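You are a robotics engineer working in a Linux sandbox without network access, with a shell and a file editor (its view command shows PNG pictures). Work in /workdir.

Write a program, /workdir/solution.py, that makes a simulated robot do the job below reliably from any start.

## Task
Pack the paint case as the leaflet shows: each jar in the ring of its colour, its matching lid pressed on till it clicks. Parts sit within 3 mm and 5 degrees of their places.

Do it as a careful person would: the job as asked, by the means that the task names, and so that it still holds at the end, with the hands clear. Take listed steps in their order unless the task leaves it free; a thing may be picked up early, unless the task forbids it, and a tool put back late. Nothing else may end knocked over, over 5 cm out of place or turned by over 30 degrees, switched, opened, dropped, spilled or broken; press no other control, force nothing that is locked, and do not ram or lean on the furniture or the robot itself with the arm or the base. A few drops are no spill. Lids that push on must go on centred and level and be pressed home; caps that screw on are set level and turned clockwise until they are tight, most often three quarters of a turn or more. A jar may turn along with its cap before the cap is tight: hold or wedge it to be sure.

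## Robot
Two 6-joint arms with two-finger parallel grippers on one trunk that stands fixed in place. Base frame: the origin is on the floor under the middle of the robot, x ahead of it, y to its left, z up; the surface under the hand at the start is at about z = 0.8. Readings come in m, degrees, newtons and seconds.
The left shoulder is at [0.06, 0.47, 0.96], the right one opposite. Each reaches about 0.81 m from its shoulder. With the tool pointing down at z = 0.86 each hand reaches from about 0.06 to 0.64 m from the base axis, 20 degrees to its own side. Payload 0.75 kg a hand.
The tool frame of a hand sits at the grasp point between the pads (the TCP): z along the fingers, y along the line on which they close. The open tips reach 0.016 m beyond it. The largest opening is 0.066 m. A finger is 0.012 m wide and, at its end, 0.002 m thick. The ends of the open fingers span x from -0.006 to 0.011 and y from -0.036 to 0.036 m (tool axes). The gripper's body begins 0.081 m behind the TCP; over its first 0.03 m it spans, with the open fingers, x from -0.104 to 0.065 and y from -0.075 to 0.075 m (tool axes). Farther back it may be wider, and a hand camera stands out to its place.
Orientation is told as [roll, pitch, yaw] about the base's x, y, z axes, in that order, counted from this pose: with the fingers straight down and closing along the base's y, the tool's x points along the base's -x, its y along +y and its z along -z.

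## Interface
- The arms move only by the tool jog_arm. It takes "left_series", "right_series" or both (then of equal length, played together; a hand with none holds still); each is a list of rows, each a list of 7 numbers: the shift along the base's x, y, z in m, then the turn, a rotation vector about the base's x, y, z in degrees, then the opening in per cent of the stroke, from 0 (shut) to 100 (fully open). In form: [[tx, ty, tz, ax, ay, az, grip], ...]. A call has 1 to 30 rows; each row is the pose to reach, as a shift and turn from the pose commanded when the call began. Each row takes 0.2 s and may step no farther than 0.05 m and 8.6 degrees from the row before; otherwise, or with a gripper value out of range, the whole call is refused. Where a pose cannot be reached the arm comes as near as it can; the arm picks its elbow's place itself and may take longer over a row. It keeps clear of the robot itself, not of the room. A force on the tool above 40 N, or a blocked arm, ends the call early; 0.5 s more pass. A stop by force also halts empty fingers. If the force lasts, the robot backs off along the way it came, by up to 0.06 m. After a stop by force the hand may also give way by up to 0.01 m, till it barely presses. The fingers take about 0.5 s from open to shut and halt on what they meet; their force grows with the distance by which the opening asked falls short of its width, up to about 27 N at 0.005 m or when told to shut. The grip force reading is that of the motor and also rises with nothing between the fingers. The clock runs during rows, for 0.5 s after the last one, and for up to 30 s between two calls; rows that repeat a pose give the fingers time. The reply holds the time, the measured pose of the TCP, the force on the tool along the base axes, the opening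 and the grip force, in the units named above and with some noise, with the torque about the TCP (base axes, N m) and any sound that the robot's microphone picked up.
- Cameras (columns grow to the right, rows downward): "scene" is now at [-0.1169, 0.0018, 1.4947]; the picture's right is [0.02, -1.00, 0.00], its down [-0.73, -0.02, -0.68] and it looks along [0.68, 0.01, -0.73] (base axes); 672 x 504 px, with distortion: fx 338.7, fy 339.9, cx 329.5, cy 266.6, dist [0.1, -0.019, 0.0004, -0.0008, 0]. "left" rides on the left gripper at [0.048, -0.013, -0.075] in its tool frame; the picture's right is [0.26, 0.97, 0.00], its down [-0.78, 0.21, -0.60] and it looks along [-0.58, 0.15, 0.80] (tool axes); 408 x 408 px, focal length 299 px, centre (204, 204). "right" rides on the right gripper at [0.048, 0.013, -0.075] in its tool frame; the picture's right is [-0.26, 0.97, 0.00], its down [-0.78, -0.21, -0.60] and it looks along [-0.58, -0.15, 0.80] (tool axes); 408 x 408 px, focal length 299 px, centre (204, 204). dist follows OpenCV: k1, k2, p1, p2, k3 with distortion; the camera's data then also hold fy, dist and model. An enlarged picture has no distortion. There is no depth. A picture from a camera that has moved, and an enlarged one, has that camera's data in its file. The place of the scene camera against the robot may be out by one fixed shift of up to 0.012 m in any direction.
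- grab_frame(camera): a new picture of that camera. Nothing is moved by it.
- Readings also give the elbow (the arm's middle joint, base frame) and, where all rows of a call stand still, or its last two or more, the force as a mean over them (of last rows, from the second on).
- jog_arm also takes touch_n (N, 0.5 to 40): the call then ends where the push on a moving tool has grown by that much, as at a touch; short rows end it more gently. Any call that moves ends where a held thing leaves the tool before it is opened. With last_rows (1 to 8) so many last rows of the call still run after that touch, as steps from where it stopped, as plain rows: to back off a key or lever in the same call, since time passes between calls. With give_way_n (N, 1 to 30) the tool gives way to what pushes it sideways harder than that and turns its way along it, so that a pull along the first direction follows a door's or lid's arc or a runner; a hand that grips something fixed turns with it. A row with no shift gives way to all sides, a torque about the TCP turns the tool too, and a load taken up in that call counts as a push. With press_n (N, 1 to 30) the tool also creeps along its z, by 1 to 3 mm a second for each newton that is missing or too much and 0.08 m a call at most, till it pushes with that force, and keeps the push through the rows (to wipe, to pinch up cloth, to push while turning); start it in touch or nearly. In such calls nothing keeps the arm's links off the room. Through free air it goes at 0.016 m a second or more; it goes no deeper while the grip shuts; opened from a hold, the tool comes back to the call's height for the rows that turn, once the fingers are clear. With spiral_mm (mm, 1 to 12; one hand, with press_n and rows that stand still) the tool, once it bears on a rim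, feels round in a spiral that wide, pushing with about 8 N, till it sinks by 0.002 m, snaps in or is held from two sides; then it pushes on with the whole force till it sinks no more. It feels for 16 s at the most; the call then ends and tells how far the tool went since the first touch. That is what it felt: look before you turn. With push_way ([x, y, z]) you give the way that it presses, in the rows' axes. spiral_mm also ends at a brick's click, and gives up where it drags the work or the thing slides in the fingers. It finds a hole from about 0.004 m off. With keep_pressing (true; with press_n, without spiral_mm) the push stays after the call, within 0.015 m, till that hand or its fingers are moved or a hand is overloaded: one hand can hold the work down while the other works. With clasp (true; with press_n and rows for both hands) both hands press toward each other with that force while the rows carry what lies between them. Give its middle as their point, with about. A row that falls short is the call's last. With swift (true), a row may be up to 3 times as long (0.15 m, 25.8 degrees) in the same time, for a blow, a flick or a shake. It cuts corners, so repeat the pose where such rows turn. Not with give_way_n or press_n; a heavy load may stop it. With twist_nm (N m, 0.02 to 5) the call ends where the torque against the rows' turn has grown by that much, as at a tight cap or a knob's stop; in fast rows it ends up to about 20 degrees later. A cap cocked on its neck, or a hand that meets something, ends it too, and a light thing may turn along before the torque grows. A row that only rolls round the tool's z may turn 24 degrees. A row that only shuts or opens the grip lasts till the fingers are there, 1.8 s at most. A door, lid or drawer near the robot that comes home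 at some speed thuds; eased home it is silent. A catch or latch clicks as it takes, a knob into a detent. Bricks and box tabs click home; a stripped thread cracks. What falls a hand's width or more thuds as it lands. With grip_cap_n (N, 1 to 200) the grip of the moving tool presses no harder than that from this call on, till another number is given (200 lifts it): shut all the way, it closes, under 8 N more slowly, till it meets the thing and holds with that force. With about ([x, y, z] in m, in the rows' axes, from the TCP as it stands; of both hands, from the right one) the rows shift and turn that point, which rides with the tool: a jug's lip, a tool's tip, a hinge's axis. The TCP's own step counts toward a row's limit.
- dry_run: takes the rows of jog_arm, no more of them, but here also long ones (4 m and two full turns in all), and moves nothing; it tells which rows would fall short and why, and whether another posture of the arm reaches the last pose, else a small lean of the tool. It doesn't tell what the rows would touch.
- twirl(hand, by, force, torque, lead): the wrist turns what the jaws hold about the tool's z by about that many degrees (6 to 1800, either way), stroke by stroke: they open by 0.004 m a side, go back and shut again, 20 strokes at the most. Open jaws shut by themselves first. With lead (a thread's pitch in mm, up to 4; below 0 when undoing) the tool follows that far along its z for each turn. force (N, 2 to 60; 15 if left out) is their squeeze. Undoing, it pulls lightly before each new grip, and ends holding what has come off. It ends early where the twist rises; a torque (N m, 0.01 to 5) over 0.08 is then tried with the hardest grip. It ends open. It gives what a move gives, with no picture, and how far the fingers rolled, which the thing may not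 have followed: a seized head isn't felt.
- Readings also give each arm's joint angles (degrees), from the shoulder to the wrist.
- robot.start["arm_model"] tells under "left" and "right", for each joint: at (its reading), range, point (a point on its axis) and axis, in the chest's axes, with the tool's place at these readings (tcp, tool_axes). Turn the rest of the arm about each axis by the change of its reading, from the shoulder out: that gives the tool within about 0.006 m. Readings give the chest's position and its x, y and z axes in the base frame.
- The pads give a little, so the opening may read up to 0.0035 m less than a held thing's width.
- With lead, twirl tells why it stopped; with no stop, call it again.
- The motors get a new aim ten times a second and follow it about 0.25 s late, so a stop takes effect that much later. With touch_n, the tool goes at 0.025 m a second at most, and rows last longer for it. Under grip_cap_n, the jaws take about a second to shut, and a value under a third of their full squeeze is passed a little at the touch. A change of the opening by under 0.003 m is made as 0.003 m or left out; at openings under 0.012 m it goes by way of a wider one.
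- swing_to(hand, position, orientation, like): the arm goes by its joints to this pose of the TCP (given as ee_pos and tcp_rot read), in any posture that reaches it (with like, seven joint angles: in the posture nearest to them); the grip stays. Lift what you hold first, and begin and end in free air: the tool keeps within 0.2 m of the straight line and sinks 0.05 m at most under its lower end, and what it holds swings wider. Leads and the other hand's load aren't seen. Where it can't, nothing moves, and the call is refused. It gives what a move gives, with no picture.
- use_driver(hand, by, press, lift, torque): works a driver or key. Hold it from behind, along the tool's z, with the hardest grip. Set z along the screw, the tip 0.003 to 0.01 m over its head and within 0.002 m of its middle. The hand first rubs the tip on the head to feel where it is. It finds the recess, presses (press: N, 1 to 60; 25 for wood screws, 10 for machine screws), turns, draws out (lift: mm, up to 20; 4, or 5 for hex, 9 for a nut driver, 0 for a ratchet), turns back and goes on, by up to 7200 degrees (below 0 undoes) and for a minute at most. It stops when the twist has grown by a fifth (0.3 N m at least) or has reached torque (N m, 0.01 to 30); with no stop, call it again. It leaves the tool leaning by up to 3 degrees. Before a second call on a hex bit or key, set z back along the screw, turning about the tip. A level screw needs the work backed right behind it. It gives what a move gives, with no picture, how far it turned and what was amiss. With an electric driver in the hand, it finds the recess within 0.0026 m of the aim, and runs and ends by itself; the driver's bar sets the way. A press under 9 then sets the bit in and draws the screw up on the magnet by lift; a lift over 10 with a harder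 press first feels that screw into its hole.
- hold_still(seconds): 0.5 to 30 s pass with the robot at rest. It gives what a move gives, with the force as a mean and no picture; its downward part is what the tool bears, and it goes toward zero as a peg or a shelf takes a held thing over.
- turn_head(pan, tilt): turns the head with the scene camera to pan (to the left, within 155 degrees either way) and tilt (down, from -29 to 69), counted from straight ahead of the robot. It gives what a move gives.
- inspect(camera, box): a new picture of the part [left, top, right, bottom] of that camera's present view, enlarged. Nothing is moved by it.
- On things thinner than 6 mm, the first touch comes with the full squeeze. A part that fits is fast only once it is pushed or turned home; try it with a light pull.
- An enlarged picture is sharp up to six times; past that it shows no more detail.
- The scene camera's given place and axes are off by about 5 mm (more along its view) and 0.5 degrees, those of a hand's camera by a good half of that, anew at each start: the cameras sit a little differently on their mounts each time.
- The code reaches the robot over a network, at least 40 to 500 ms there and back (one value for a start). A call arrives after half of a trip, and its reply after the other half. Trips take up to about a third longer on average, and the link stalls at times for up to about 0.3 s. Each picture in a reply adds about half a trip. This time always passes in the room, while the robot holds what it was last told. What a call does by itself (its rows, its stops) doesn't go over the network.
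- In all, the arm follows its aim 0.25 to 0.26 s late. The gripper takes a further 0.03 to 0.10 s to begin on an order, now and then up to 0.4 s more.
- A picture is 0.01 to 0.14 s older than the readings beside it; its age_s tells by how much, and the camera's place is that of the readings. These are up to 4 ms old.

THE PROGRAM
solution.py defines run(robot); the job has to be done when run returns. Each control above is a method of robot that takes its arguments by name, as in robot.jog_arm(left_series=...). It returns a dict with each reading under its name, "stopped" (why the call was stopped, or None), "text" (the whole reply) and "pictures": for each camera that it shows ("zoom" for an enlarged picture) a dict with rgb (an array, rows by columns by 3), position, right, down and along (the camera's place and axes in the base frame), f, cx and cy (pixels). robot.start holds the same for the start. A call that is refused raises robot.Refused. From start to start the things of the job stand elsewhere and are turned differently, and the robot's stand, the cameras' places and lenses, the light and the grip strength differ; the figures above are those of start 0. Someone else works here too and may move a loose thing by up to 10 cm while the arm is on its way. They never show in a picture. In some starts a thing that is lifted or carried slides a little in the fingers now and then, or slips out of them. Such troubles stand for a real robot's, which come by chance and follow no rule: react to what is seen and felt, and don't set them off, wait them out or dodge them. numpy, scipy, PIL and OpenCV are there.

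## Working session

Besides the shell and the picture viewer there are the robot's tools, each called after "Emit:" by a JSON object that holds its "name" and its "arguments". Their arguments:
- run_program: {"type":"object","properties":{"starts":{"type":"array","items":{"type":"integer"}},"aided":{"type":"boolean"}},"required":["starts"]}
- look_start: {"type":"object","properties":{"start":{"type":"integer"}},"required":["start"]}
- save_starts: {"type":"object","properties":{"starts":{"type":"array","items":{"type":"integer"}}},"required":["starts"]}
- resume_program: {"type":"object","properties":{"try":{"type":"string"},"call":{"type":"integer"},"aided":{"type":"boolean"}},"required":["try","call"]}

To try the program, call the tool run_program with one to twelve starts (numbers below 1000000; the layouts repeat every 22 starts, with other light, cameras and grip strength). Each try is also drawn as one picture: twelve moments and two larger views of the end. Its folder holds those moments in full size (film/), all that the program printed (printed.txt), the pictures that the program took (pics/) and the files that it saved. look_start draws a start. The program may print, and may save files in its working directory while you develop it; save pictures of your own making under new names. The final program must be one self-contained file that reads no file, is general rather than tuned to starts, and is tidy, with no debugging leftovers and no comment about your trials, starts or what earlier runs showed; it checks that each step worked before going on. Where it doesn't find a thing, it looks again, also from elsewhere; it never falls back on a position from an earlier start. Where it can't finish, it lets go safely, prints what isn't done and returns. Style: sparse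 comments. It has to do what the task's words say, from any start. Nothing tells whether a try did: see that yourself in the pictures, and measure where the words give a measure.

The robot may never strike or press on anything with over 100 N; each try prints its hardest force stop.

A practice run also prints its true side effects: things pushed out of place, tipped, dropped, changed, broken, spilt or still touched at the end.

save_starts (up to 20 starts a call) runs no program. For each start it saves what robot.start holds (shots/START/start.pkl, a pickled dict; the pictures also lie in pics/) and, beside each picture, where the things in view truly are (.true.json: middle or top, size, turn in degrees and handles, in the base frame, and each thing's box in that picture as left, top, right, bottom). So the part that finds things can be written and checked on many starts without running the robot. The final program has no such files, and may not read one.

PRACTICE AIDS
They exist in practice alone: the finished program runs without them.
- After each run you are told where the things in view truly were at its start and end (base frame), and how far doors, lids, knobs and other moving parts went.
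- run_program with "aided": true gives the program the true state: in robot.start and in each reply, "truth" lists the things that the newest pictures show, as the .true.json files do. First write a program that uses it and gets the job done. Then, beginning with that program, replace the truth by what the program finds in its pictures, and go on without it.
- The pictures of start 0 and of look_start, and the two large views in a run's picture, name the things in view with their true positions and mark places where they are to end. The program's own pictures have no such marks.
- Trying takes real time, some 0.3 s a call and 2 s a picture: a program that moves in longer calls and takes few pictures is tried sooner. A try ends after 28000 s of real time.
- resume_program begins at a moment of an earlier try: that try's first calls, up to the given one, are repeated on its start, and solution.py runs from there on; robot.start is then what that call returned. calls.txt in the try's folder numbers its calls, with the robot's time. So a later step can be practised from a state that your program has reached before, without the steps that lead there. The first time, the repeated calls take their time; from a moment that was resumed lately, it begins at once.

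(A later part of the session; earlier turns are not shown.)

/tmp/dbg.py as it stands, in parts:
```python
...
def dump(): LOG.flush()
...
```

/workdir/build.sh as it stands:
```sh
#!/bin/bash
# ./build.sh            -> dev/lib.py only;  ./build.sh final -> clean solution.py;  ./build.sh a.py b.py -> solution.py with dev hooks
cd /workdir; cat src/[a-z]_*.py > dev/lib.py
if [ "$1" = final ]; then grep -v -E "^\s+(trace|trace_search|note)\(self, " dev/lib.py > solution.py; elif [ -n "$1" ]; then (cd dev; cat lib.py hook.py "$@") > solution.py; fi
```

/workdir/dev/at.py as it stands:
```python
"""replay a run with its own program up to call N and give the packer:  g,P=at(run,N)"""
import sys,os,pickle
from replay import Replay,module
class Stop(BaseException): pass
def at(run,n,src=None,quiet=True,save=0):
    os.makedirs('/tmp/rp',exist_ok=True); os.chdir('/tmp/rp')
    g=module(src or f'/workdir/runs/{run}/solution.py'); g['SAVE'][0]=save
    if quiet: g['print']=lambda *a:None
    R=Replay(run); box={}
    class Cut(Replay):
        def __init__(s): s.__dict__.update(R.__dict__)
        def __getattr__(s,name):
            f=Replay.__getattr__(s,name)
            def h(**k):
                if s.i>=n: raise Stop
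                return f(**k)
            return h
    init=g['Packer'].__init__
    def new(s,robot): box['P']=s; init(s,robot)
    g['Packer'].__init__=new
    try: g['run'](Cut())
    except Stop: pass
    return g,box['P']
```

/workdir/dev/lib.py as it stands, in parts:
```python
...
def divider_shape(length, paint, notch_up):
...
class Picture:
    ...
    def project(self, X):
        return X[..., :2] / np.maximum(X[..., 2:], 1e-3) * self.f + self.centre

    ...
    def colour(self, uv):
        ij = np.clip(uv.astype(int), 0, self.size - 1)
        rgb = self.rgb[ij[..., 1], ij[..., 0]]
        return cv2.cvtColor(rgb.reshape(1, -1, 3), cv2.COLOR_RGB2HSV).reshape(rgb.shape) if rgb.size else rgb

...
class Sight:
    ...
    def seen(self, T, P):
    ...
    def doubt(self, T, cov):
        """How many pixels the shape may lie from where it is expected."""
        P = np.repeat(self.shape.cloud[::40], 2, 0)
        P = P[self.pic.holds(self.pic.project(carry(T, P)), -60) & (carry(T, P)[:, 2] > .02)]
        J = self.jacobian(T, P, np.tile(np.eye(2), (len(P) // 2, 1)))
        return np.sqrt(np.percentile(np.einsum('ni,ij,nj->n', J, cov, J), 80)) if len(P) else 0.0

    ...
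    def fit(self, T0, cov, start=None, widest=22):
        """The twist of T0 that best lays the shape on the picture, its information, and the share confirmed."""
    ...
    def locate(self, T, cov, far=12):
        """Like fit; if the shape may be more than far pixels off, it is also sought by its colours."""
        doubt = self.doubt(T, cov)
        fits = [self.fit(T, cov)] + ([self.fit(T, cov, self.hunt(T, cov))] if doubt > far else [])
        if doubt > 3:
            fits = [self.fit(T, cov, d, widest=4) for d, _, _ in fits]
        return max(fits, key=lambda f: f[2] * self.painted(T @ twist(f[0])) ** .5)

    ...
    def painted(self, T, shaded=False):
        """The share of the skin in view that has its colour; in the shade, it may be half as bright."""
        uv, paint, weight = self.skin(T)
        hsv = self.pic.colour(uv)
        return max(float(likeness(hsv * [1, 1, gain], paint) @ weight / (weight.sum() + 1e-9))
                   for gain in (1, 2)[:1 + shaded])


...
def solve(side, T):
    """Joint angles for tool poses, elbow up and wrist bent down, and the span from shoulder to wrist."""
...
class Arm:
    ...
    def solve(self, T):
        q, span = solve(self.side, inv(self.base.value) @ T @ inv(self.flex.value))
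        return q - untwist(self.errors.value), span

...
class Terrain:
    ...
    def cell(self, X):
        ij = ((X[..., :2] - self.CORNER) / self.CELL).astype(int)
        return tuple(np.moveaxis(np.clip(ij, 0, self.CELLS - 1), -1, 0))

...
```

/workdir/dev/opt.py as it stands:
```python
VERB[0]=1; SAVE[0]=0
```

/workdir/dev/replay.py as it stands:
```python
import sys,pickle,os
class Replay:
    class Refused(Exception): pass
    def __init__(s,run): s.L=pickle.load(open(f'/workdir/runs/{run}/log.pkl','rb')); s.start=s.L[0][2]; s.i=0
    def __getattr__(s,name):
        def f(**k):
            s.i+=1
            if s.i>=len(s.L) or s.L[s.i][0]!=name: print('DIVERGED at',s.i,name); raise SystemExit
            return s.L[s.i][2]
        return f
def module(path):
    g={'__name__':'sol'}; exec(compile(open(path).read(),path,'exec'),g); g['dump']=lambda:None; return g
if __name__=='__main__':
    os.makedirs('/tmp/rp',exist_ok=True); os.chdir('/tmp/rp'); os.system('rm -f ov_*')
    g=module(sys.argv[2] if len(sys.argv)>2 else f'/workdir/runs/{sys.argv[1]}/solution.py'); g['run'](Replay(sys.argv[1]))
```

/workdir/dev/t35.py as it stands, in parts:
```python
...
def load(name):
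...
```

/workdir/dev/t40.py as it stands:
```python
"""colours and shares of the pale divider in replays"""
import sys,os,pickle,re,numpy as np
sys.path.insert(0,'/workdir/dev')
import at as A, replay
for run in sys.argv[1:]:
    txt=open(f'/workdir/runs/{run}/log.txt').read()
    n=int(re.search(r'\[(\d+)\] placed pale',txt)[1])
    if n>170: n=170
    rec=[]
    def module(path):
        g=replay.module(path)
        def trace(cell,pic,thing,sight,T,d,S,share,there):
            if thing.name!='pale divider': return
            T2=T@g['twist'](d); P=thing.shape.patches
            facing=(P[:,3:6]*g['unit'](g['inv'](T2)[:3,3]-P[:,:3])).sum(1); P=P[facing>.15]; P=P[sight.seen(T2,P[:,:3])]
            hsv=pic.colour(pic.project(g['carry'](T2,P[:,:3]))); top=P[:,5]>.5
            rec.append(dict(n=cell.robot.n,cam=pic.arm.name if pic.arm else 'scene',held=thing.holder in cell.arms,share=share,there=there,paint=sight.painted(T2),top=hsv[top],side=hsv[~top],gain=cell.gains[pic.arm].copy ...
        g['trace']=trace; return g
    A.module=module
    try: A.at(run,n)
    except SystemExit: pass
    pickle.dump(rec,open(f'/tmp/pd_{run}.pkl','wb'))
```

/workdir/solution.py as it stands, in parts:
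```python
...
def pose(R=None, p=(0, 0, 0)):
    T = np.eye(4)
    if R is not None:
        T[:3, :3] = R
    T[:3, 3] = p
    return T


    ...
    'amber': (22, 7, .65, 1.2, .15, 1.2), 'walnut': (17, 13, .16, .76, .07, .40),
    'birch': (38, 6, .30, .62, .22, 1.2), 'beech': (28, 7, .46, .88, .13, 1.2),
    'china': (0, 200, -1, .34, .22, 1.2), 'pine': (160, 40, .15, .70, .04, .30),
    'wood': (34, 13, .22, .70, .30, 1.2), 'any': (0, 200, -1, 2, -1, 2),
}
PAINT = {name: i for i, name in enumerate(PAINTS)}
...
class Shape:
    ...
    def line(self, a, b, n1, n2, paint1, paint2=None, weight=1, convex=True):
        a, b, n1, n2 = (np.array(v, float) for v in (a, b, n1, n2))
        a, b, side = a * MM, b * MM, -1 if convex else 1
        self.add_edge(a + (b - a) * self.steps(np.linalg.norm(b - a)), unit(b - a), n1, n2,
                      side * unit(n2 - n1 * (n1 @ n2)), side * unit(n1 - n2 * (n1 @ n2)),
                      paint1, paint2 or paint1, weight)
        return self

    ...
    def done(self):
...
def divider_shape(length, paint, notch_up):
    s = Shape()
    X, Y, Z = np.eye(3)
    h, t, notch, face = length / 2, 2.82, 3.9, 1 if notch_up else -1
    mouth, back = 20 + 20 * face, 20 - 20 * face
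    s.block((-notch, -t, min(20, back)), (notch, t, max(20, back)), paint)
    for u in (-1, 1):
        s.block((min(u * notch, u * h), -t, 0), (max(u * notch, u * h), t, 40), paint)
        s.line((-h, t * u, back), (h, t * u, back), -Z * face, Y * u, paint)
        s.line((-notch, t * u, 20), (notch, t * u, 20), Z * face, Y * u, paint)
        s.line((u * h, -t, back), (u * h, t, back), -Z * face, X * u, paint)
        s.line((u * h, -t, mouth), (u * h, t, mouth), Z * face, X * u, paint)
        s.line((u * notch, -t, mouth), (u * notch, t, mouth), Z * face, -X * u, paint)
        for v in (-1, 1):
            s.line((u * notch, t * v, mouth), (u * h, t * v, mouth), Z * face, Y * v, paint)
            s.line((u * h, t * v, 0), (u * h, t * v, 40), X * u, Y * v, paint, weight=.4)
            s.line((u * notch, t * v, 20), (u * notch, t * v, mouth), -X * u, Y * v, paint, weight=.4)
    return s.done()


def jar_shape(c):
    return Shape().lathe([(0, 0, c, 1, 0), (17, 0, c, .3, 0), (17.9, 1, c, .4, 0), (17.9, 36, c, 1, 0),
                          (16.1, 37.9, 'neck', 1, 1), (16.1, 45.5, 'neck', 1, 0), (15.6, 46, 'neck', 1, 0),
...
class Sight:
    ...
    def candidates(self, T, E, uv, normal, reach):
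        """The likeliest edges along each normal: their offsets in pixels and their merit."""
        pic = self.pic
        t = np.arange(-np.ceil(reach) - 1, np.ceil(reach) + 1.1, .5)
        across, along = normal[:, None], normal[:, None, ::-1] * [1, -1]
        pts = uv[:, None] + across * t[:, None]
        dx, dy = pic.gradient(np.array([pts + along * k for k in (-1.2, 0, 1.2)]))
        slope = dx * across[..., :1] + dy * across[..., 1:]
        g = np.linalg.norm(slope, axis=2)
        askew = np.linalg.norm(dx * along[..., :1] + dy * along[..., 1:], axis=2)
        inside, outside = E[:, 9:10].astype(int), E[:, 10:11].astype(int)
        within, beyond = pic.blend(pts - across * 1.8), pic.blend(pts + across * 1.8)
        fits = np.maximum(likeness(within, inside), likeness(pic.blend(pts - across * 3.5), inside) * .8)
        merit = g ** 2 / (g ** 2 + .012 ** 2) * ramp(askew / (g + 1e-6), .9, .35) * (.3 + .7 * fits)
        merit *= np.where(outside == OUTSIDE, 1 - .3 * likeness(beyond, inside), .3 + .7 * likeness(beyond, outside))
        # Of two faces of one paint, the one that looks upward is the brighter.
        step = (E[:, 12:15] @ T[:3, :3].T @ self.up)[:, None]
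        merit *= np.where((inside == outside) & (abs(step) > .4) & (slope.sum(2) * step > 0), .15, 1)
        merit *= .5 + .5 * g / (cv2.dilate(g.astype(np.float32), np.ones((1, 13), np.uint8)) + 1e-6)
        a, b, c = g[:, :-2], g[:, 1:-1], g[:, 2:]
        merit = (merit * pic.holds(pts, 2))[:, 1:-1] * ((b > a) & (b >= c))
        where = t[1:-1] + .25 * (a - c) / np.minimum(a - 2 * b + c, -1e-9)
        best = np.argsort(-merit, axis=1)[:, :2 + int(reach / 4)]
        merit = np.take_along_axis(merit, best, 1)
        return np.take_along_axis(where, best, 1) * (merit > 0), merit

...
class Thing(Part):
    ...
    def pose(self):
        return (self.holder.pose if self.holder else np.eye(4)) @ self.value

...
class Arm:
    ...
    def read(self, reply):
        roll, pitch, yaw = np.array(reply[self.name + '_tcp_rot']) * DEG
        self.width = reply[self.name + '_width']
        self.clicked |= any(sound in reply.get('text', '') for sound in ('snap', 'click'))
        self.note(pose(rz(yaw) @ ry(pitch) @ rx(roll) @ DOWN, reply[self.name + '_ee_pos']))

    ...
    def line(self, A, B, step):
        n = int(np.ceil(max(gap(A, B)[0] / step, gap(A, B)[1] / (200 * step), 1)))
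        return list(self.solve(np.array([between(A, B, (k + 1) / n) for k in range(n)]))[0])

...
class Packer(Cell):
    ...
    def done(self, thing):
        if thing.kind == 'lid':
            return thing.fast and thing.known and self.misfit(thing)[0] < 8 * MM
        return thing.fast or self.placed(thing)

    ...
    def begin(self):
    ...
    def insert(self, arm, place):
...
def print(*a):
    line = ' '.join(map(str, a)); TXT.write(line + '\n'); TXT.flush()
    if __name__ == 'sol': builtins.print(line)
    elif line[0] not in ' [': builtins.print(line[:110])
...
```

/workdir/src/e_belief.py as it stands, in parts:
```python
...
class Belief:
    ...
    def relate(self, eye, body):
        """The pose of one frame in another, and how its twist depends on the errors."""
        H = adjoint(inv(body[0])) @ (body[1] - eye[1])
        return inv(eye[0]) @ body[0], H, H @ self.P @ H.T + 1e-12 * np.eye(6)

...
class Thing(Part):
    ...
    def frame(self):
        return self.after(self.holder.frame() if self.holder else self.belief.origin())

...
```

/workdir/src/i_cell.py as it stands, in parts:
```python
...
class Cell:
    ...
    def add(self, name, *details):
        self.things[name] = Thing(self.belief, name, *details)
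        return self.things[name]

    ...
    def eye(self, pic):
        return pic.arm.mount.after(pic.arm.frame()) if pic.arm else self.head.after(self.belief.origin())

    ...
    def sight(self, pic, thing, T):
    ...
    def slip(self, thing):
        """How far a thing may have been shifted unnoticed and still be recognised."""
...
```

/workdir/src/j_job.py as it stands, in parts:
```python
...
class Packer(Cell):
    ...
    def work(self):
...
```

```bash
cd /workdir && grep -n "search" runs/025_start21/log.txt runs/025_start6/log.txt 2>/dev/null | grep pale | head -8 | cut -c1-170; head -20 runs/025_start21/printed.txt | cut -c1-150; cat > dev/t41.py <<'E'
"""state after the first searches, cached; then the pale divider's search with variants"""
import sys,os,pickle,numpy as np,importlib,time
sys.path.insert(0,'/workdir/dev')
from replay import Replay,module
class Stop(BaseException): pass
def state(run,src):
    os.makedirs('/tmp/rp',exist_ok=True); os.chdir('/tmp/rp')
    g=module(src); g['print']=lambda *a:None
    R=g['Logged'](Replay(run)); P=g['Packer'](R); S=P.search; box={}
    def ts(cell,thing,found,pic):
        if thing.name=='pale divider': box['f']=found; raise Stop
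    g['trace_search']=ts
    try: P.begin()
    except Stop: pass
    return g,P,box['f']
if __name__=='__main__':
  for run in sys.argv[2:]:
    g,P,found=state(run,sys.argv[1]); D=P.things['dark divider']
    out=[]
    for m,B in found:
        d=(B[:2,3]-D.pose[:2,3])*1e3
        if all(np.hypot(*(d-e))>9 for _,e in out): out.append((m,d))
    print(run.ljust(14),' '.join(f'{m:.2f}@{d[0]:.0f},{d[1]:.0f}' for m,d in out[:4]),flush=True)
E
./build.sh opt.py; cp solution.py /tmp/A.py
python3 - <<'E'
s=open('/tmp/A.py').read()
open('/tmp/B.py','w').write(s.replace("'birch': (38, 6, .30, .62, .22, 1.2)","'birch': (41, 9, .24, .62, .22, 1.2)"))
t=s.replace("'wood': (34, 13,","'maple': (42, 10, .22, .44, .20, 1.2), 'wood': (34, 13,")
t=t.replace("""            s.line((u * notch, t * v, 20), (u * notch, t * v, mouth), -X * u, Y * v, paint, weight=.4)
    return s.done()""","""            s.line((u * notch, t * v, 20), (u * notch, t * v, mouth), -X * u, Y * v, paint, weight=.4)
    s.done()
    if notch_up:
        s.patches[s.patches[:, 5] > .5, 6] = s.creases[s.creases[:, 8] > .5, 18] = s.creases[s.creases[:, 11] > .5, 19] = PAINT['maple']
        s.paints = np.unique(s.patches[:, 6]).astype(int)
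    return s""")
t=t.replace("np.where((inside == outside) & (abs(step)","np.where(((inside == outside) | (inside == PAINT['maple']) | (outside == PAINT['maple'])) & (abs(step)")
assert t.count('maple')==4
open('/tmp/C.py','w').write(t)
E
cd dev; export OMP_NUM_THREADS=1 OPENBLAS_NUM_THREADS=1; R="033_start550 027_start319 027_start323 032_start440 025_start21 025_start6 026_start308"; (python3 t41.py /tmp/A.py $R > /tmp/A.out; python3 t41.py /tmp/B.py $R > /tmp/B.out) & python3 t41.py /tmp/C.py $R > /tmp/C.out; wait; tail /tmp/[ABC].out
```

```text
runs/025_start21/log.txt:8:  search s pale divider [(0.56, 78, (392, -149)), (0.56, 78, (391, -149)), (0.52, 102, (397, -188))]
runs/025_start21/log.txt:9:  search r pale divider [(0.56, 89, (387, -186)), (0.55, 90, (359, -187)), (0.54, 90, (389, -186))]
runs/025_start21/log.txt:24:  search s pale divider [(0.45, 2, (607, -15)), (0.35, 40, (498, -8)), (0.3, 135, (527, 63))]
runs/025_start21/log.txt:25:  search r pale divider [(0.31, 39, (500, -9)), (0.29, 77, (501, -4)), (0.27, 1, (605, -17))]
runs/025_start21/log.txt:26:  search r pale divider [(0.54, 133, (468, 31)), (0.49, 44, (495, 32)), (0.33, 122, (487, 50))]
runs/025_start21/log.txt:30:  search s pale divider [(0.48, 2, (598, -15)), (0.46, 2, (608, -14)), (0.46, 2, (608, -14))]
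runs/025_start21/log.txt:31:  search r pale divider [(0.39, 118, (524, 4)), (0.39, 62, (494, 8)), (0.3, 105, (524, -24))]
runs/025_start21/log.txt:32:  search r pale divider [(0.65, 45, (502, 13)), (0.62, 134, (473, 12)), (0.61, 45, (501, 12))]
DROPPED pale divider [0.383, -0.226, 0.84] -87.0 0
dropped
the right arm was stopped: stopped in row 8 (right hand): the force on the tool passed its limit at 40 N (the 
the fingers did not close well on the pale divider
the pale divider has not stayed where it was set down
the pale divider is not where it was
the fingers did not close well on the pale divider
the fingers did not close well on the pale divider
the fingers did not close well on the pale divider
the fingers did not close well on the pale divider
the fingers did not close well on the pale divider
the right arm was stopped: stopped in row 6 (right hand): the held thing left the tool; the commanded pose is 
the pale divider is out of reach
the pale divider is not where it was
the pale divider is not where it was
the pale divider has to be taken in another way
the pale divider is out of reach
the pale divider is out of reach
the fingers did not close well on the pale divider
the fingers did not close well on the pale divider
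==> /tmp/A.out <==
033_start550   0.55@49,30 0.53@-53,1 0.22@-40,40 0.15@-52,-49
027_start319   0.59@-55,-1 0.51@-46,-4 0.48@51,8 0.41@-51,-30
027_start323   0.64@-51,-1 0.48@47,21 0.42@47,1 0.37@-51,33
032_start440   0.64@-52,1 0.45@46,32 0.19@-40,48 0.17@-61,-55
025_start21    0.88@-53,-0 0.46@-54,34 0.45@-52,-66 0.42@64,43
025_start6     0.71@-50,-0 0.49@57,30 0.41@-48,39 0.23@-62,1
026_start308   0.80@-55,1 0.38@53,87 0.37@-54,-66 0.20@-40,46

==> /tmp/B.out <==
033_start550   0.75@-54,1 0.55@49,30 0.42@-50,45 0.19@-17,-60
027_start319   0.82@-55,-1 0.54@-50,29 0.48@51,8 0.47@-51,-30
027_start323   0.79@-54,1 0.48@47,21 0.44@-51,33 0.42@47,1
032_start440   0.81@-52,1 0.45@46,32 0.21@-40,48 0.18@-18,-60
025_start21    0.90@-53,-0 0.49@-52,32 0.42@64,43 0.26@-64,1
025_start6     0.85@-54,2 0.49@57,30 0.30@-36,37 0.24@-14,-36
026_start308   0.83@-52,-0 0.38@53,87 0.30@-54,-66 0.21@-40,46

==> /tmp/C.out <==
033_start550   0.76@-56,2 0.39@49,30 0.38@-59,-63 0.24@-40,40
027_start319   0.85@-48,-4 0.55@-52,30 0.46@-51,-30 0.37@-51,-40
027_start323   0.80@-54,1 0.44@-50,32 0.30@47,21 0.26@47,1
032_start440   0.81@-52,1 0.29@-58,-63 0.26@47,28 0.20@-40,48
025_start21    0.90@-53,-0 0.48@-54,32 0.26@-64,1 0.22@64,43
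025_start6     0.88@-52,1 0.47@-48,39 0.24@41,-23 0.22@52,-6
026_start308   0.82@-52,-0 0.21@-40,46 0.17@-31,6 0.17@-16,-60
```

```bash
cd /workdir && cat > dev/t42.py <<'E'
"""colours and shares of all things in replays"""
import sys,os,pickle,re,numpy as np
sys.path.insert(0,'/workdir/dev')
import at as A, replay
for run in sys.argv[1:]:
    rec=[]
    def module(path):
        g=replay.module(path)
        def trace(cell,pic,thing,sight,T,d,S,share,there):
            T2=T@g['twist'](d); P=thing.shape.patches[:400]
            facing=(P[:,3:6]*g['unit'](g['inv'](T2)[:3,3]-P[:,:3])).sum(1); P=P[facing>.15]; P=P[sight.seen(T2,P[:,:3])]
            hsv=pic.colour(pic.project(g['carry'](T2,P[:,:3])))
            rec.append(dict(name=thing.name,n=cell.robot.n,cam=pic.arm.name if pic.arm else 'scene',where='held' if thing.holder in cell.arms else 'case' if thing.holder else 'free',share=share,there=there,paint=sight.painted(T2),rows=np.c_[hsv,P[:,5:8]].astype('f4') if len(P) else np.zeros((0,6))))
        g['trace']=trace; return g
    A.module=module
    try: A.at(run,9999)
    except SystemExit: pass
    pickle.dump(rec,open(f'/tmp/pa_{run}.pkl','wb'))
E
cd dev; export OMP_NUM_THREADS=1 OPENBLAS_NUM_THREADS=1; (echo 033_start551 033_start550 033_start555 033_start560 032_start440 032_start441 032_start443 032_start448 027_start323 027_start324 026_start308 026_start313 032_start442 027_start319 | xargs -n1 -P2 python3 t42.py > /tmp/t42.out 2>&1; echo done >> /tmp/t42.out) &
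cd /workdir && python3 - <<'E'
import sys
sys.path.insert(0,'/workdir/dev'); from ed import sub
sub('b',"""    'wood': (34, 13, .22, .70, .30, 1.2), 'any': (0, 200, -1, 2, -1, 2),
""","""    'wood': (34, 13, .22, .70, .30, 1.2), 'lit birch': (42, 10, .22, .44, .20, 1.2),
    'any': (0, 200, -1, 2, -1, 2),
""")
sub('b',"""    def edges(self, eye):
""","""    def topped(self, paint):
        \"\"\"Gives the faces that look upward a paint of their own.\"\"\"
        for rows, normal, column in ((self.patches, 5, 6), (self.creases, 8, 18), (self.creases, 11, 19)):
            rows[rows[:, normal] > .5, column] = PAINT[paint]
        self.paints = np.unique(self.patches[:, 6]).astype(int)
        return self

    def edges(self, eye):
""")
sub('c',"def divider_shape(length, paint, notch_up):","def divider_shape(length, paint, top, notch_up):")
sub('c',"""-X * u, Y * v, paint, weight=.4)
    return s.done()""","""-X * u, Y * v, paint, weight=.4)
    return s.done().topped(top)""")
sub('i',"""        for name, length, paint in (('dark divider', 141, 'walnut'), ('pale divider', 125, 'birch')):
            self.add(name, divider_shape(length, paint, paint == 'birch'), 2,
""","""        for name, length, *look in (('dark divider', 141, 'walnut', 'walnut', False),
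                                    ('pale divider', 125, 'birch', 'lit birch', True)):
            self.add(name, divider_shape(length, *look), 2,
""")
sub('d',"""        # Of two faces of one paint, the one that looks upward is the brighter.
        step = (E[:, 12:15] @ T[:3, :3].T @ self.up)[:, None]
        merit *= np.where((inside == outside) & (abs(step) > .4) & (slope.sum(2) * step > 0), .15, 1)
""","""        # Of two faces of one stuff, the one that looks upward is the brighter.
        step = (E[:, 12:15] @ T[:3, :3].T @ self.up)[:, None]
        alike = (inside == outside) | (np.maximum(inside, outside) == PAINT['lit birch'])
        merit *= np.where(alike & (abs(step) > .4) & (slope.sum(2) * step > 0), .15, 1)
""")
E
sleep 560
```

```text
(no output)
```

```bash
sleep 575; ls /tmp/pa_*; cat /tmp/t42.out
```

```text
/tmp/pa_026_start308.pkl
/tmp/pa_026_start313.pkl
/tmp/pa_027_start319.pkl
/tmp/pa_027_start323.pkl
/tmp/pa_027_start324.pkl
/tmp/pa_032_start440.pkl
/tmp/pa_032_start441.pkl
/tmp/pa_032_start442.pkl
/tmp/pa_032_start443.pkl
/tmp/pa_032_start448.pkl
/tmp/pa_033_start550.pkl
/tmp/pa_033_start551.pkl
/tmp/pa_033_start555.pkl
/tmp/pa_033_start560.pkl
done
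```

```bash
cd /workdir; ./build.sh; cat > /tmp/s42.py <<'E'
import pickle,glob,numpy as np,sys
np.set_printoptions(precision=2,suppress=True,linewidth=200)
g={}; exec(open('/tmp/A.py').read().split('# ---- dev hook')[0],g); names=list(g['PAINTS'])
G={}; H={}
for f in sorted(glob.glob('/tmp/pa_*.pkl')):
    for r in pickle.load(open(f,'rb')):
        cam='s' if r['cam']=='scene' else 'h'
        H.setdefault((r['name'],cam),[]).append(r)
        if r['share']>.55 and r['where']!='held':
            for p in np.unique(r['rows'][:,4]):
                for top in (0,1):
                    a=r['rows'][(r['rows'][:,4]==p)&((r['rows'][:,3]>.6)==top)&(r['rows'][:,5]>.25)]
                    if len(a)>4: G.setdefault((r['name'].split()[-1] if 'divider' not in r['name'] else r['name'][:4],names[int(p)],top,cam),[]).append(np.r_[np.median((a[:,0]+30)%360)-30,np.median(a[:,1:3],0),g['likeness'](a[:,:3],int(p)).mean()])
print('things: share p3 p10 p50 | paint p3 p10 p50 | lost')
for k in sorted(H):
    R=H[k]; print(k[0].ljust(13),k[1],len(R),np.percentile([r['share'] for r in R],[3,10,50]),np.percentile([r['paint'] for r in R],[3,10,50]),sum(not r['there'] for r in R))
print()
for k in sorted(G):
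    a=np.array(G[k])
    if np.percentile(a[:,3],10)<.5 and len(a)>10: print(*k,len(a),'like',np.percentile(a[:,3],[3,10,50]),'hsv',*np.percentile(a[:,:3],[3,10,50,90,97],axis=0).T,g['PAINTS'][k[1]])
E
python3 /tmp/s42.py
```

```text
things: share p3 p10 p50 | paint p3 p10 p50 | lost
black jar     h 139 [0.56 0.69 0.83] [0.62 0.7  0.88] 0
black jar     s 92 [0.63 0.73 0.87] [0.73 0.79 0.95] 0
black lid     h 132 [0.56 0.67 0.77] [0.4  0.84 0.99] 3
black lid     s 107 [0.67 0.72 0.78] [0.95 0.96 1.  ] 0
blue jar      h 122 [0.61 0.71 0.84] [0.63 0.75 0.89] 0
blue jar      s 96 [0.68 0.73 0.8 ] [0.59 0.75 0.83] 0
blue lid      h 122 [0.61 0.64 0.73] [0.85 0.93 0.98] 0
blue lid      s 106 [0.62 0.63 0.72] [0.93 0.94 0.99] 0
bottle        h 124 [0.53 0.64 0.79] [0.56 0.7  0.84] 2
bottle        s 94 [0.67 0.69 0.78] [0.77 0.81 0.87] 0
case          h 1115 [0.71 0.75 0.86] [0.62 0.84 0.94] 5
case          s 847 [0.85 0.87 0.9 ] [0.86 0.91 0.98] 0
cup           h 126 [0.61 0.71 0.85] [0.47 0.57 0.69] 1
cup           s 96 [0.78 0.83 0.87] [0.71 0.73 0.82] 0
dark divider  h 205 [0.47 0.6  0.77] [0.31 0.45 0.8 ] 4
dark divider  s 117 [0.71 0.79 0.89] [0.85 0.91 1.  ] 0
green jar     h 150 [0.44 0.67 0.82] [0.19 0.66 0.88] 5
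green jar     s 104 [0.61 0.69 0.78] [0.45 0.57 0.77] 1
green lid     h 175 [0.59 0.62 0.7 ] [0.74 0.87 0.96] 1
green lid     s 109 [0.57 0.6  0.66] [0.86 0.9  0.92] 0
mill          s 44 [0.6  0.62 0.64] [0.69 0.7  0.78] 0
muller        h 147 [0.62 0.66 0.78] [0.73 0.77 0.92] 0
muller        s 99 [0.73 0.77 0.85] [0.76 0.87 0.93] 0
pale divider  h 223 [0.3 0.4 0.7] [0.19 0.27 0.78] 17
pale divider  s 174 [0.57 0.71 0.89] [0.63 0.66 0.84] 0
rack          s 44 [0.77 0.78 0.81] [0.77 0.79 0.81] 0
red jar       h 137 [0.57 0.67 0.78] [0.53 0.61 0.78] 0
red jar       s 92 [0.59 0.69 0.81] [0.61 0.71 0.83] 0
red lid       h 128 [0.65 0.67 0.75] [0.78 0.9  0.96] 0
red lid       s 101 [0.63 0.67 0.73] [0.85 0.94 0.95] 0
soap          h 157 [0.69 0.75 0.89] [0.56 0.71 0.97] 1
soap          s 96 [0.65 0.7  0.83] [0.46 0.47 0.8 ] 0
white jar     h 120 [0.28 0.6  0.76] [0.38 0.58 0.88] 5
white jar     s 104 [0.41 0.63 0.75] [0.19 0.36 0.84] 5
white lid     h 141 [0.48 0.61 0.73] [0.3  0.6  0.97] 3
white lid     s 117 [0.39 0.45 0.72] [0.   0.17 0.96] 11
yellow jar    h 112 [0.62 0.7  0.84] [0.56 0.69 0.9 ] 0
yellow jar    s 90 [0.64 0.74 0.83] [0.52 0.62 0.89] 0
yellow lid    h 130 [0.62 0.64 0.77] [0.3  0.57 0.98] 1
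yellow lid    s 106 [0.63 0.67 0.78] [0.59 0.72 0.98] 0

bottle amber 0 h 73 like [0.25 0.32 0.76] hsv [22.79 24.09 25.71 32.82 34.12] [0.46 0.55 0.78 0.83 0.85] [0.25 0.26 0.39 0.55 0.59] (22, 7, 0.65, 1.2, 0.15, 1.2)
bottle amber 0 s 62 like [0.36 0.46 0.63] hsv [23.63 23.74 25.17 26.98 27.68] [0.56 0.59 0.67 0.84 0.85] [0.23 0.23 0.36 0.44 0.45] (22, 7, 0.65, 1.2, 0.15, 1.2)
cup china 0 h 68 like [0.3  0.4  0.55] hsv [ 24.32  27.19  33.03  63.88 204.32] [0.03 0.07 0.33 0.46 0.52] [0.24 0.25 0.36 0.67 0.93] (0, 200, -1, 0.34, 0.22, 1.2)
dark walnut 0 h 59 like [0.03 0.19 0.49] hsv [27.51 28.49 31.92 34.92 37.32] [0.45 0.47 0.57 0.72 0.76] [0.12 0.13 0.17 0.24 0.24] (17, 13, 0.16, 0.76, 0.07, 0.4)
dark walnut 1 h 95 like [0.02 0.15 0.88] hsv [ 6.55 12.09 19.89 24.08 25.25] [0.05 0.09 0.26 0.41 0.47] [0.19 0.23 0.31 0.45 0.47] (17, 13, 0.16, 0.76, 0.07, 0.4)
jar black 0 h 91 like [0.   0.03 0.58] hsv [33.46 37.69 39.35 50.71 78.68] [0.1  0.14 0.39 0.45 0.47] [0.07 0.08 0.25 0.53 0.63] (0, 200, -1, 0.48, -1, 0.32)
jar blue 0 h 71 like [0.   0.   0.06] hsv [ 33.07  34.93  38.01 232.26 234.45] [0.2  0.28 0.34 0.49 0.62] [0.22 0.26 0.41 0.62 0.67] (229, 18, 0.3, 1.2, 0.12, 1.2)
jar blue 0 s 68 like [0.25 0.28 0.42] hsv [229.5  231.67 235.49 239.9  241.21] [0.24 0.25 0.32 0.58 0.6 ] [0.22 0.23 0.29 0.36 0.36] (229, 18, 0.3, 1.2, 0.12, 1.2)
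jar green 0 h 85 like [0.   0.   0.32] hsv [ 41.33  43.62  84.16 122.86 127.41] [0.23 0.28 0.39 0.52 0.55] [0.18 0.19 0.33 0.59 0.66] (132, 28, 0.32, 1.2, 0.1, 1.2)
jar green 0 s 70 like [0.06 0.08 0.54] hsv [ 59.03  64.96 113.65 126.8  128.7 ] [0.33 0.35 0.42 0.49 0.49] [0.17 0.18 0.31 0.35 0.42] (132, 28, 0.32, 1.2, 0.1, 1.2)
jar green 1 s 70 like [0.25 0.3  0.86] hsv [130.23 131.12 137.71 149.78 153.25] [0.24 0.26 0.44 0.51 0.53] [0.23 0.24 0.48 0.53 0.62] (132, 28, 0.32, 1.2, 0.1, 1.2)
jar red 0 h 83 like [0.01 0.02 0.52] hsv [ 7.52  8.07 12.4  28.32 33.09] [0.44 0.5  0.67 0.79 0.83] [0.17 0.18 0.27 0.49 0.59] (2, 11, 0.45, 1.2, 0.14, 1.2)
jar red 0 s 66 like [0.3  0.33 0.81] hsv [ 6.28  6.39  9.24 18.07 18.51] [0.58 0.6  0.66 0.8  0.8 ] [0.19 0.21 0.34 0.45 0.47] (2, 11, 0.45, 1.2, 0.14, 1.2)
jar white 0 h 57 like [0.03 0.05 0.39] hsv [37.95 38.42 47.35 82.54 91.51] [0.04 0.05 0.1  0.39 0.4 ] [0.28 0.35 0.52 0.7  0.73] (0, 200, -1, 0.2, 0.37, 1.2)
jar white 0 s 67 like [0.21 0.31 0.41] hsv [36.42 36.75 37.96 59.84 70.18] [0.04 0.05 0.26 0.29 0.3 ] [0.26 0.3  0.45 0.54 0.55] (0, 200, -1, 0.2, 0.37, 1.2)
jar yellow 0 h 66 like [0.13 0.2  0.53] hsv [36.87 37.43 39.43 42.21 43.26] [0.46 0.47 0.59 0.82 0.87] [0.24 0.28 0.46 0.62 0.66] (44, 8, 0.58, 1.2, 0.22, 1.2)
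lid black 0 h 77 like [0.25 0.45 0.97] hsv [ 28.76  32.44  38.18  46.83 128.23] [0.09 0.12 0.24 0.53 0.63] [0.11 0.12 0.18 0.31 0.34] (0, 200, -1, 0.48, -1, 0.32)
lid blue 0 h 74 like [0.08 0.12 0.39] hsv [ 30.97  33.32 231.88 237.4  245.51] [0.17 0.2  0.34 0.52 0.56] [0.17 0.21 0.32 0.41 0.45] (229, 18, 0.3, 1.2, 0.12, 1.2)
lid blue 0 s 78 like [0.14 0.16 0.39] hsv [232.69 232.91 238.19 245.63 247.93] [0.21 0.22 0.31 0.53 0.54] [0.2  0.23 0.29 0.33 0.35] (229, 18, 0.3, 1.2, 0.12, 1.2)
lid green 0 h 125 like [0.   0.   0.17] hsv [ 58.16  59.74  77.64 119.48 121.71] [0.32 0.33 0.38 0.52 0.55] [0.14 0.17 0.28 0.36 0.4 ] (132, 28, 0.32, 1.2, 0.1, 1.2)
lid green 0 s 81 like [0.17 0.21 0.31] hsv [ 77.79  81.01  90.09 119.25 120.97] [0.32 0.34 0.4  0.43 0.44] [0.18 0.19 0.25 0.28 0.31] (132, 28, 0.32, 1.2, 0.1, 1.2)
lid red 0 h 84 like [0.16 0.21 0.7 ] hsv [ 6.68  7.76 10.37 21.22 21.96] [0.55 0.57 0.62 0.76 0.83] [0.18 0.22 0.28 0.43 0.49] (2, 11, 0.45, 1.2, 0.14, 1.2)
lid red 0 s 85 like [0.32 0.41 0.63] hsv [ 6.71  7.1  12.03 16.06 17.4 ] [0.59 0.6  0.64 0.69 0.7 ] [0.21 0.23 0.34 0.38 0.45] (2, 11, 0.45, 1.2, 0.14, 1.2)
lid white 0 h 67 like [0.03 0.26 0.67] hsv [33.38 37.12 43.4  72.3  90.52] [0.06 0.06 0.14 0.29 0.39] [0.29 0.37 0.46 0.63 0.69] (0, 200, -1, 0.2, 0.37, 1.2)
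lid white 0 s 84 like [0.29 0.37 0.76] hsv [33.29 34.93 39.56 46.48 51.5 ] [0.07 0.08 0.12 0.23 0.29] [0.3  0.36 0.43 0.49 0.57] (0, 200, -1, 0.2, 0.37, 1.2)
mill pine 0 s 44 like [0.13 0.28 0.34] hsv [ 65.44  67.09  78.63 114.81 129.17] [0.18 0.19 0.21 0.22 0.24] [0.12 0.13 0.14 0.17 0.17] (160, 40, 0.15, 0.7, 0.04, 0.3)
pale birch 1 h 89 like [0.01 0.09 0.47] hsv [35.88 36.58 45.01 49.35 50.82] [0.25 0.27 0.31 0.37 0.48] [0.33 0.48 0.58 0.76 0.81] (38, 6, 0.3, 0.62, 0.22, 1.2)
pale birch 1 s 117 like [0.15 0.36 0.91] hsv [34.88 37.77 39.58 41.17 45.51] [0.22 0.24 0.33 0.37 0.49] [0.42 0.47 0.6  0.82 0.86] (38, 6, 0.3, 0.62, 0.22, 1.2)
soap pink 0 h 93 like [0.43 0.5  0.95] hsv [15.54 16.6  22.29 28.36 28.76] [0.25 0.26 0.32 0.43 0.53] [0.25 0.28 0.37 0.53 0.58] (14, 14, 0.12, 0.48, 0.18, 1.2)
soap pink 1 s 66 like [0.   0.   0.05] hsv [  9.14  14.41  38.73 226.37 235.09] [0.   0.01 0.02 0.13 0.14] [0.7  0.74 0.81 0.89 0.94] (14, 14, 0.12, 0.48, 0.18, 1.2)
```

```bash
cd /workdir && ./build.sh opt.py && cp solution.py /tmp/N.py && mkdir -p /tmp/old && mv /tmp/pd_*.pkl /tmp/old/ && sed -i "s#try: A.at(run,n)#try: A.at(run,n,src=os.environ.get('SRC'))#" dev/t40.py && cd dev && export OMP_NUM_THREADS=1 OPENBLAS_NUM_THREADS=1 SRC=/tmp/N.py && echo 033_start551 033_start550 027_start324 027_start323 032_start440 032_start441 032_start443 033_start560 027_start319 033_start1024 027_start325 033_start555 | xargs -n1 -P2 python3 t40.py 2>&1 | tail; python3 - <<'E'
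import pickle,glob
for f in sorted(glob.glob('/tmp/pd_*.pkl')):
    for d in('/tmp/old/','/tmp/'):
        R=pickle.load(open(d+f[5:],'rb'))
        print(f[8:-4].replace('_start',':').ljust(9),' '.join('%s%d:%.2f/%.2f%s'%('s' if r['cam']=='scene' else 'H' if r['held'] else 'h',r['n'],r['share'],r['paint'],'' if r['there'] else '!') for r in R[:12]))
E
```

```text
DIVERGED at 34 jog_arm
DIVERGED at 48 grab_frame
DIVERGED at 68 jog_arm
027:319   s12:0.63/0.99 h34:0.71/0.89 h36:0.78/0.79 H42:0.82/0.64 H44:0.91/0.65 s45:0.92/0.94 H47:0.91/0.62 s48:0.94/0.90 H51:0.87/0.58 s52:0.93/0.84 h59:0.87/0.87
027:319   s12:0.89/0.97 h34:0.81/0.99 h36:0.88/0.95 H42:0.80/0.74 H44:0.91/0.87 s45:0.91/0.95 H47:0.91/0.82 s48:0.93/0.90 H51:0.88/0.74 s52:0.92/0.84 h59:0.88/0.98
027:323   s12:0.67/0.91 h30:0.73/0.43 h32:0.74/0.48 H38:0.65/0.33 H40:0.59/0.30 s41:0.94/0.95 H43:0.62/0.30 s44:0.93/0.94 H47:0.62/0.24! s48:0.94/0.88 h55:0.86/0.62
027:323   s12:0.81/0.99 h30:0.83/0.81 h32:0.83/0.79 H38:0.67/0.34 H40:0.61/0.30 s41:0.94/0.95 H43:0.64/0.30 s44:0.94/0.94 H47:0.65/0.25 s48:0.94/0.89 h55:0.92/0.96
027:324   s12:0.87/0.98 h32:0.34/0.68 h34:0.49/0.70 H40:0.80/0.57 H42:0.89/0.62 s43:0.92/1.00 H45:0.86/0.64 s46:0.89/1.00 H49:0.86/0.58 s50:0.91/0.98 h57:0.87/0.75
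027:324   s12:0.87/0.99 h32:0.35/0.83 h34:0.52/0.94 H40:0.80/0.58 H42:0.90/0.90 s43:0.92/1.00 H45:0.88/0.87 s46:0.90/1.00 H49:0.87/0.82 s50:0.91/0.97 h57:0.90/0.99
027:325   s12:0.88/0.91 h31:0.71/0.48 h33:0.82/0.61 H39:0.82/0.57 H41:0.75/0.31 s42:0.90/0.97 H44:0.78/0.37 s45:0.96/0.96 H50:0.78/0.41 s51:0.94/0.97 H54:0.75/0.36 s55:0.95/0.94
027:325   s12:0.92/0.99 h31:0.79/0.93 h33:0.87/0.93 H39:0.84/0.78 H41:0.79/0.63 s42:0.90/0.97 H44:0.82/0.70 s45:0.96/0.96 H50:0.81/0.69 s51:0.94/0.98 H54:0.78/0.69 s55:0.95/0.94
032:440   s12:0.76/0.87 h32:0.67/0.29 h34:0.72/0.39 H40:0.65/0.41 H42:0.87/0.55 s43:0.89/0.96 H45:0.87/0.56 s46:0.93/0.94 H49:0.87/0.52 s50:0.91/0.89 h57:0.67/0.32
032:440   s12:0.90/0.98 h32:0.85/0.97 h34:0.86/0.93 H40:0.63/0.34 H42:0.89/0.95 s43:0.89/0.96 H45:0.89/0.89 s46:0.93/0.94 H49:0.87/0.90 s50:0.91/0.89 h57:0.84/0.94
032:441   s12:0.89/0.98 h30:0.68/0.33 h32:0.72/0.50 H38:0.72/0.58 H40:0.89/0.42 s41:0.93/0.96 H43:0.79/0.45 s44:0.95/0.95 H49:0.83/0.30 s50:0.94/0.96 H53:0.78/0.39 s54:0.95/0.92
032:441   s12:0.90/0.99 h30:0.82/0.97 h32:0.81/0.94 H38:0.71/0.60 H40:0.94/1.00 s41:0.93/0.96 H43:0.84/0.96 s44:0.95/0.95 H49:0.89/0.90 s50:0.94/0.96 H53:0.82/0.98 s54:0.95/0.92
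032:443   s12:0.89/0.93 h34:0.73/0.42 h36:0.72/0.42 H42:0.72/0.53 H44:0.72/0.29 s45:0.93/0.97 H47:0.71/0.31 s48:0.95/0.95 H51:0.72/0.24 s52:0.94/0.90 h59:0.75/0.41
032:443   s12:0.91/0.99 h34:0.87/0.98 h36:0.85/0.98 H42:0.72/0.61 H44:0.71/0.28 s45:0.93/0.97 H47:0.71/0.26 s48:0.95/0.95 H51:0.70/0.20 s52:0.94/0.90 h59:0.85/0.94
033:1024  s12:0.90/0.96 s58:0.90/0.96 h60:0.70/0.91 h62:0.74/0.94 H68:0.76/0.74 H70:0.86/0.84 s71:0.94/0.91 H73:0.92/0.81 s74:0.92/0.88 H77:0.87/0.86 s78:0.90/0.84 h85:0.86/0.89
033:1024  s12:0.91/0.99 s58:0.91/0.99 h60:0.30/0.88 h62:0.85/0.97
033:550   s12:0.62/0.85 h32:0.40/0.99 h34:0.33/0.89 h43:0.54/1.00 h45:0.30/0.98! s55:0.57/0.83 h57:0.55/1.00 s57:0.57/0.84 h59:0.40/0.98 h61:0.44/1.00 h70:0.30/0.92 h72:0.22/0.91!
033:550   s12:0.86/0.94 h32:0.65/0.16!
033:551   s12:0.86/0.94 h30:0.34/0.43 h32:0.30/0.34! s42:0.85/0.92 h44:0.58/0.80 s44:0.85/0.94 h46:0.33/0.13! s56:0.85/0.92 h58:0.71/0.80 s58:0.84/0.92 h60:0.65/0.18! s70:0.86/0.92
033:551   s12:0.89/0.99 h30:0.31/0.83 h32:0.27/0.77! s42:0.89/0.99 h44:0.92/0.99 s44:0.87/0.99 h46:0.72/1.00
033:555   s12:0.84/0.87 h31:0.78/0.63 h33:0.77/0.70 H39:0.82/0.78 H42:0.60/0.41 s43:0.94/0.94 H45:0.64/0.23 s46:0.98/0.87 H49:0.63/0.24 s50:0.95/0.82 h57:0.78/0.57
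033:555   s12:0.93/0.98 h31:0.85/0.99 h33:0.83/0.99 H39:0.84/0.84 H42:0.63/0.44 s43:0.95/0.94 H45:0.66/0.30 s46:0.98/0.87 H49:0.65/0.30 s50:0.95/0.83 h57:0.83/0.93
033:560   s12:0.92/0.97 h24:0.70/0.97 h26:0.72/0.97 H32:0.47/0.73 H34:0.90/0.98 s35:0.93/0.98 H37:0.88/0.96 s38:0.93/0.98 H41:0.83/0.97 s42:0.93/0.95 h49:0.90/0.88
033:560   s12:0.92/0.99 h24:0.71/0.96 h26:0.72/0.96 H32:0.46/0.60 H34:0.89/0.97 s35:0.93/0.98 H37:0.86/0.99 s38:0.93/0.98 H41:0.82/0.99 s42:0.93/0.95 h49:0.90/0.94
```

```bash
cd /workdir && cat > dev/t43.py <<'E'
import sys,os,pickle,numpy as np,time
sys.path.insert(0,'/workdir/dev')
from replay import Replay,module
class Stop(BaseException): pass
def before(run,n,src,name='pale divider'):
    """the state just before the picture of call n is used on a thing"""
    os.makedirs('/tmp/rp',exist_ok=True); os.chdir('/tmp/rp')
    g=module(src); g['print']=lambda *a:None
    R=g['Logged'](Replay(run)); P=g['Packer'](R); obs=P.observe; box={}
    def observe(pic,*things):
        if R.n>=n and any(t.name==name for t in things): box['a']=pic,things; raise Stop
        return obs(pic,*things)
    P.observe=observe
    try: P.work()
    except Stop: pass
    del P.observe
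    return g,P,*box['a']
if __name__=='__main__':
    run,n=sys.argv[1],int(sys.argv[2])
    g,P,pic,things=before(run,n,'/tmp/N.py'); np.set_printoptions(precision=2,suppress=True)
    for thing in things[:3]:
        T,H,S=P.belief.relate(P.eye(pic),thing.frame()); sight=P.sight(pic,thing,T)
        print(run,thing.name,'sd',np.sqrt(np.diag(S))*[1e3,1e3,1e3,57,57,57],'doubt',sight.doubt(T,S),sight.doubt(T,S+P.slip(thing)))
        def show(tag,f,t0): print('   ',tag,'share %.2f paint %.2f'%(f[2],sight.painted(T@g['twist'](f[0]))),f[0]*[1e3,1e3,1e3,57,57,57],'mah %.1f'%np.sqrt(f[0]@np.linalg.solve(S,f[0])),'%.2fs'%(time.time()-t0))
        t=time.time(); show('narrow',sight.locate(T,S),t); W=S+P.slip(thing); t=time.time(); show('wide',sight.locate(T,W),t)
        t=time.time(); f=sight.fit(T,W,widest=45); show('w45',sight.fit(T,W,f[0],4),t)
        if thing is things[0]:
          for y in (-14,-7,7,14):
            t=time.time(); f=sight.fit(T,W,np.array([0,y*1e-3,0,0,0,0])); show(f'y{y}',sight.fit(T,W,f[0],4),t)
E
cd dev; export OMP_NUM_THREADS=1 OPENBLAS_NUM_THREADS=1; (python3 t43.py 033_start551 30 > /tmp/1.out; python3 t43.py 027_start324 32 >> /tmp/1.out) & python3 t43.py 033_start1024 60 > /tmp/2.out; wait; cat /tmp/1.out /tmp/2.out
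```

```text
033_start551 pale divider sd [2.84 3.1  2.71 0.61 0.72 1.42] doubt 7.616054561966509 15.023226691553
    narrow share 0.31 paint 0.83 [ 2.94  0.68  3.17 -0.19 -0.31 -0.88] mah 1.6 0.08s
    wide share 0.32 paint 0.89 [-5.86 -6.84 -2.44  0.37  1.09  6.07] mah 5.6 0.17s
    w45 share 0.25 paint 0.84 [ 2.53  1.95  0.36 -0.24 -0.14  7.06] mah 5.2 0.12s
    y-14 share 0.25 paint 0.94 [ 0.17 -9.45 -0.66 -0.81  0.54  1.34] mah 3.7 0.08s
    y-7 share 0.32 paint 0.86 [ 0.18 -1.61  3.14  0.31 -0.16  2.35] mah 2.5 0.08s
    y7 share 0.86 paint 0.96 [ 1.29  9.23  2.22 -0.54  1.81 -2.25] mah 4.5 0.05s
    y14 share 0.87 paint 0.93 [ 1.78  9.31  5.15 -0.65 -0.32 -2.13] mah 3.8 0.04s
033_start551 soap sd [2.95 2.84 2.79 0.53 0.67 0.81] doubt 8.523004910402934 17.85635420178366
    narrow share 0.33 paint 0.59 [-2.25  3.63  5.16  0.24  0.01 -1.1 ] mah 2.3 0.05s
    wide share 0.75 paint 0.74 [-12.84   8.     2.01   2.43   2.57  -3.39] mah 7.8 0.20s
    w45 share 0.80 paint 0.75 [-13.3    8.21   1.38   2.45   3.89  -2.43] mah 8.3 0.07s
033_start551 dark divider sd [2.72 3.07 2.64 0.58 0.74 0.85] doubt 6.137341861186563 12.135561139138597
    narrow share 0.39 paint 0.68 [ 4.42 -0.18  3.4  -0.17  0.45 -0.93] mah 2.6 0.06s
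    wide share 0.92 paint 0.87 [ 5.09 17.47  7.57  0.13 -0.75 -0.98] mah 6.3 0.25s
    w45 share 0.92 paint 0.87 [ 5.09 17.47  7.57  0.13 -0.75 -0.98] mah 6.3 0.07s
027_start324 pale divider sd [2.49 2.78 2.63 0.57 0.6  1.28] doubt 6.090985235357956 13.428555488632385
    narrow share 0.35 paint 0.83 [ 1.37  2.56  1.77  0.27 -0.02 -0.09] mah 1.1 0.07s
    wide share 0.38 paint 0.80 [ 3.54  2.79  4.54 -1.01 -0.39 -0.17] mah 2.6 0.17s
    w45 share 0.90 paint 0.96 [-0.73 10.49  1.87 -0.62  0.16 -0.18] mah 4.6 0.11s
    y-14 share 0.28 paint 1.00 [-2.75 -5.49 -0.33  0.47 -0.12  0.99] mah 3.0 0.07s
    y-7 share 0.30 paint 0.89 [-2.2  -5.55 -0.7  -0.48 -0.5   8.87] mah 7.4 0.07s
    y7 share 0.90 paint 0.96 [-0.73 10.49  1.87 -0.62  0.16 -0.18] mah 4.6 0.07s
    y14 share 0.90 paint 0.96 [-0.73 10.49  1.87 -0.62  0.16 -0.18] mah 4.6 0.06s
027_start324 dark divider sd [2.38 2.75 2.64 0.56 0.54 0.49] doubt 5.0303632477063545 11.099975283890002
    narrow share 0.33 paint 0.45 [ 3.98 -0.85  2.02 -0.45 -0.54  0.6 ] mah 2.0 0.06s
    wide share 0.39 paint 0.43 [ 4.31 -2.77 -3.02 -1.02 -1.63  1.07] mah 4.9 0.06s
    w45 share 0.83 paint 0.56 [ 3.51 17.33  9.06 -0.08 -0.94  0.74] mah 6.8 0.08s
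033_start1024 pale divider sd [2.96 3.99 2.84 0.59 0.58 1.36] doubt 8.106932420208539 13.834928745204763
    narrow share 0.30 paint 0.88 [ 1.64  2.76  1.38 -0.18 -0.2   0.4 ] mah 1.0 0.08s
    wide share 0.40 paint 0.95 [ 1.65 11.39 -1.28  1.17  0.09  1.91] mah 3.4 0.16s
    w45 share 0.86 paint 1.00 [ 4.2  11.25  5.31 -0.79  0.09  0.16] mah 4.0 0.11s
    y-14 share 0.16 paint 0.99 [-2.2  -4.18  2.24  0.15  0.23 -0.24] mah 1.9 0.07s
    y-7 share 0.25 paint 0.98 [-0.1  -1.49  3.25 -0.7  -0.35  6.06] mah 4.7 0.07s
    y7 share 0.86 paint 1.00 [ 4.2  11.25  5.31 -0.79  0.08  0.16] mah 4.0 0.06s
    y14 share 0.86 paint 1.00 [ 4.2  11.25  5.32 -0.79  0.09  0.16] mah 4.0 0.05s
033_start1024 dark divider sd [2.95 3.97 2.94 0.59 0.52 0.68] doubt 6.944578572607721 11.936998232945202
    narrow share 0.25 paint 0.70 [ 2.6   5.74 -1.15  0.63 -0.03  0.51] mah 1.9 0.06s
    wide share 0.29 paint 0.68 [ 1.87  1.28 -7.7  -1.03 -0.35  0.61] mah 5.1 0.06s
    w45 share 0.89 paint 0.71 [ 7.38 15.17  8.73 -0.81 -0.55  0.79] mah 5.4 0.08s
```

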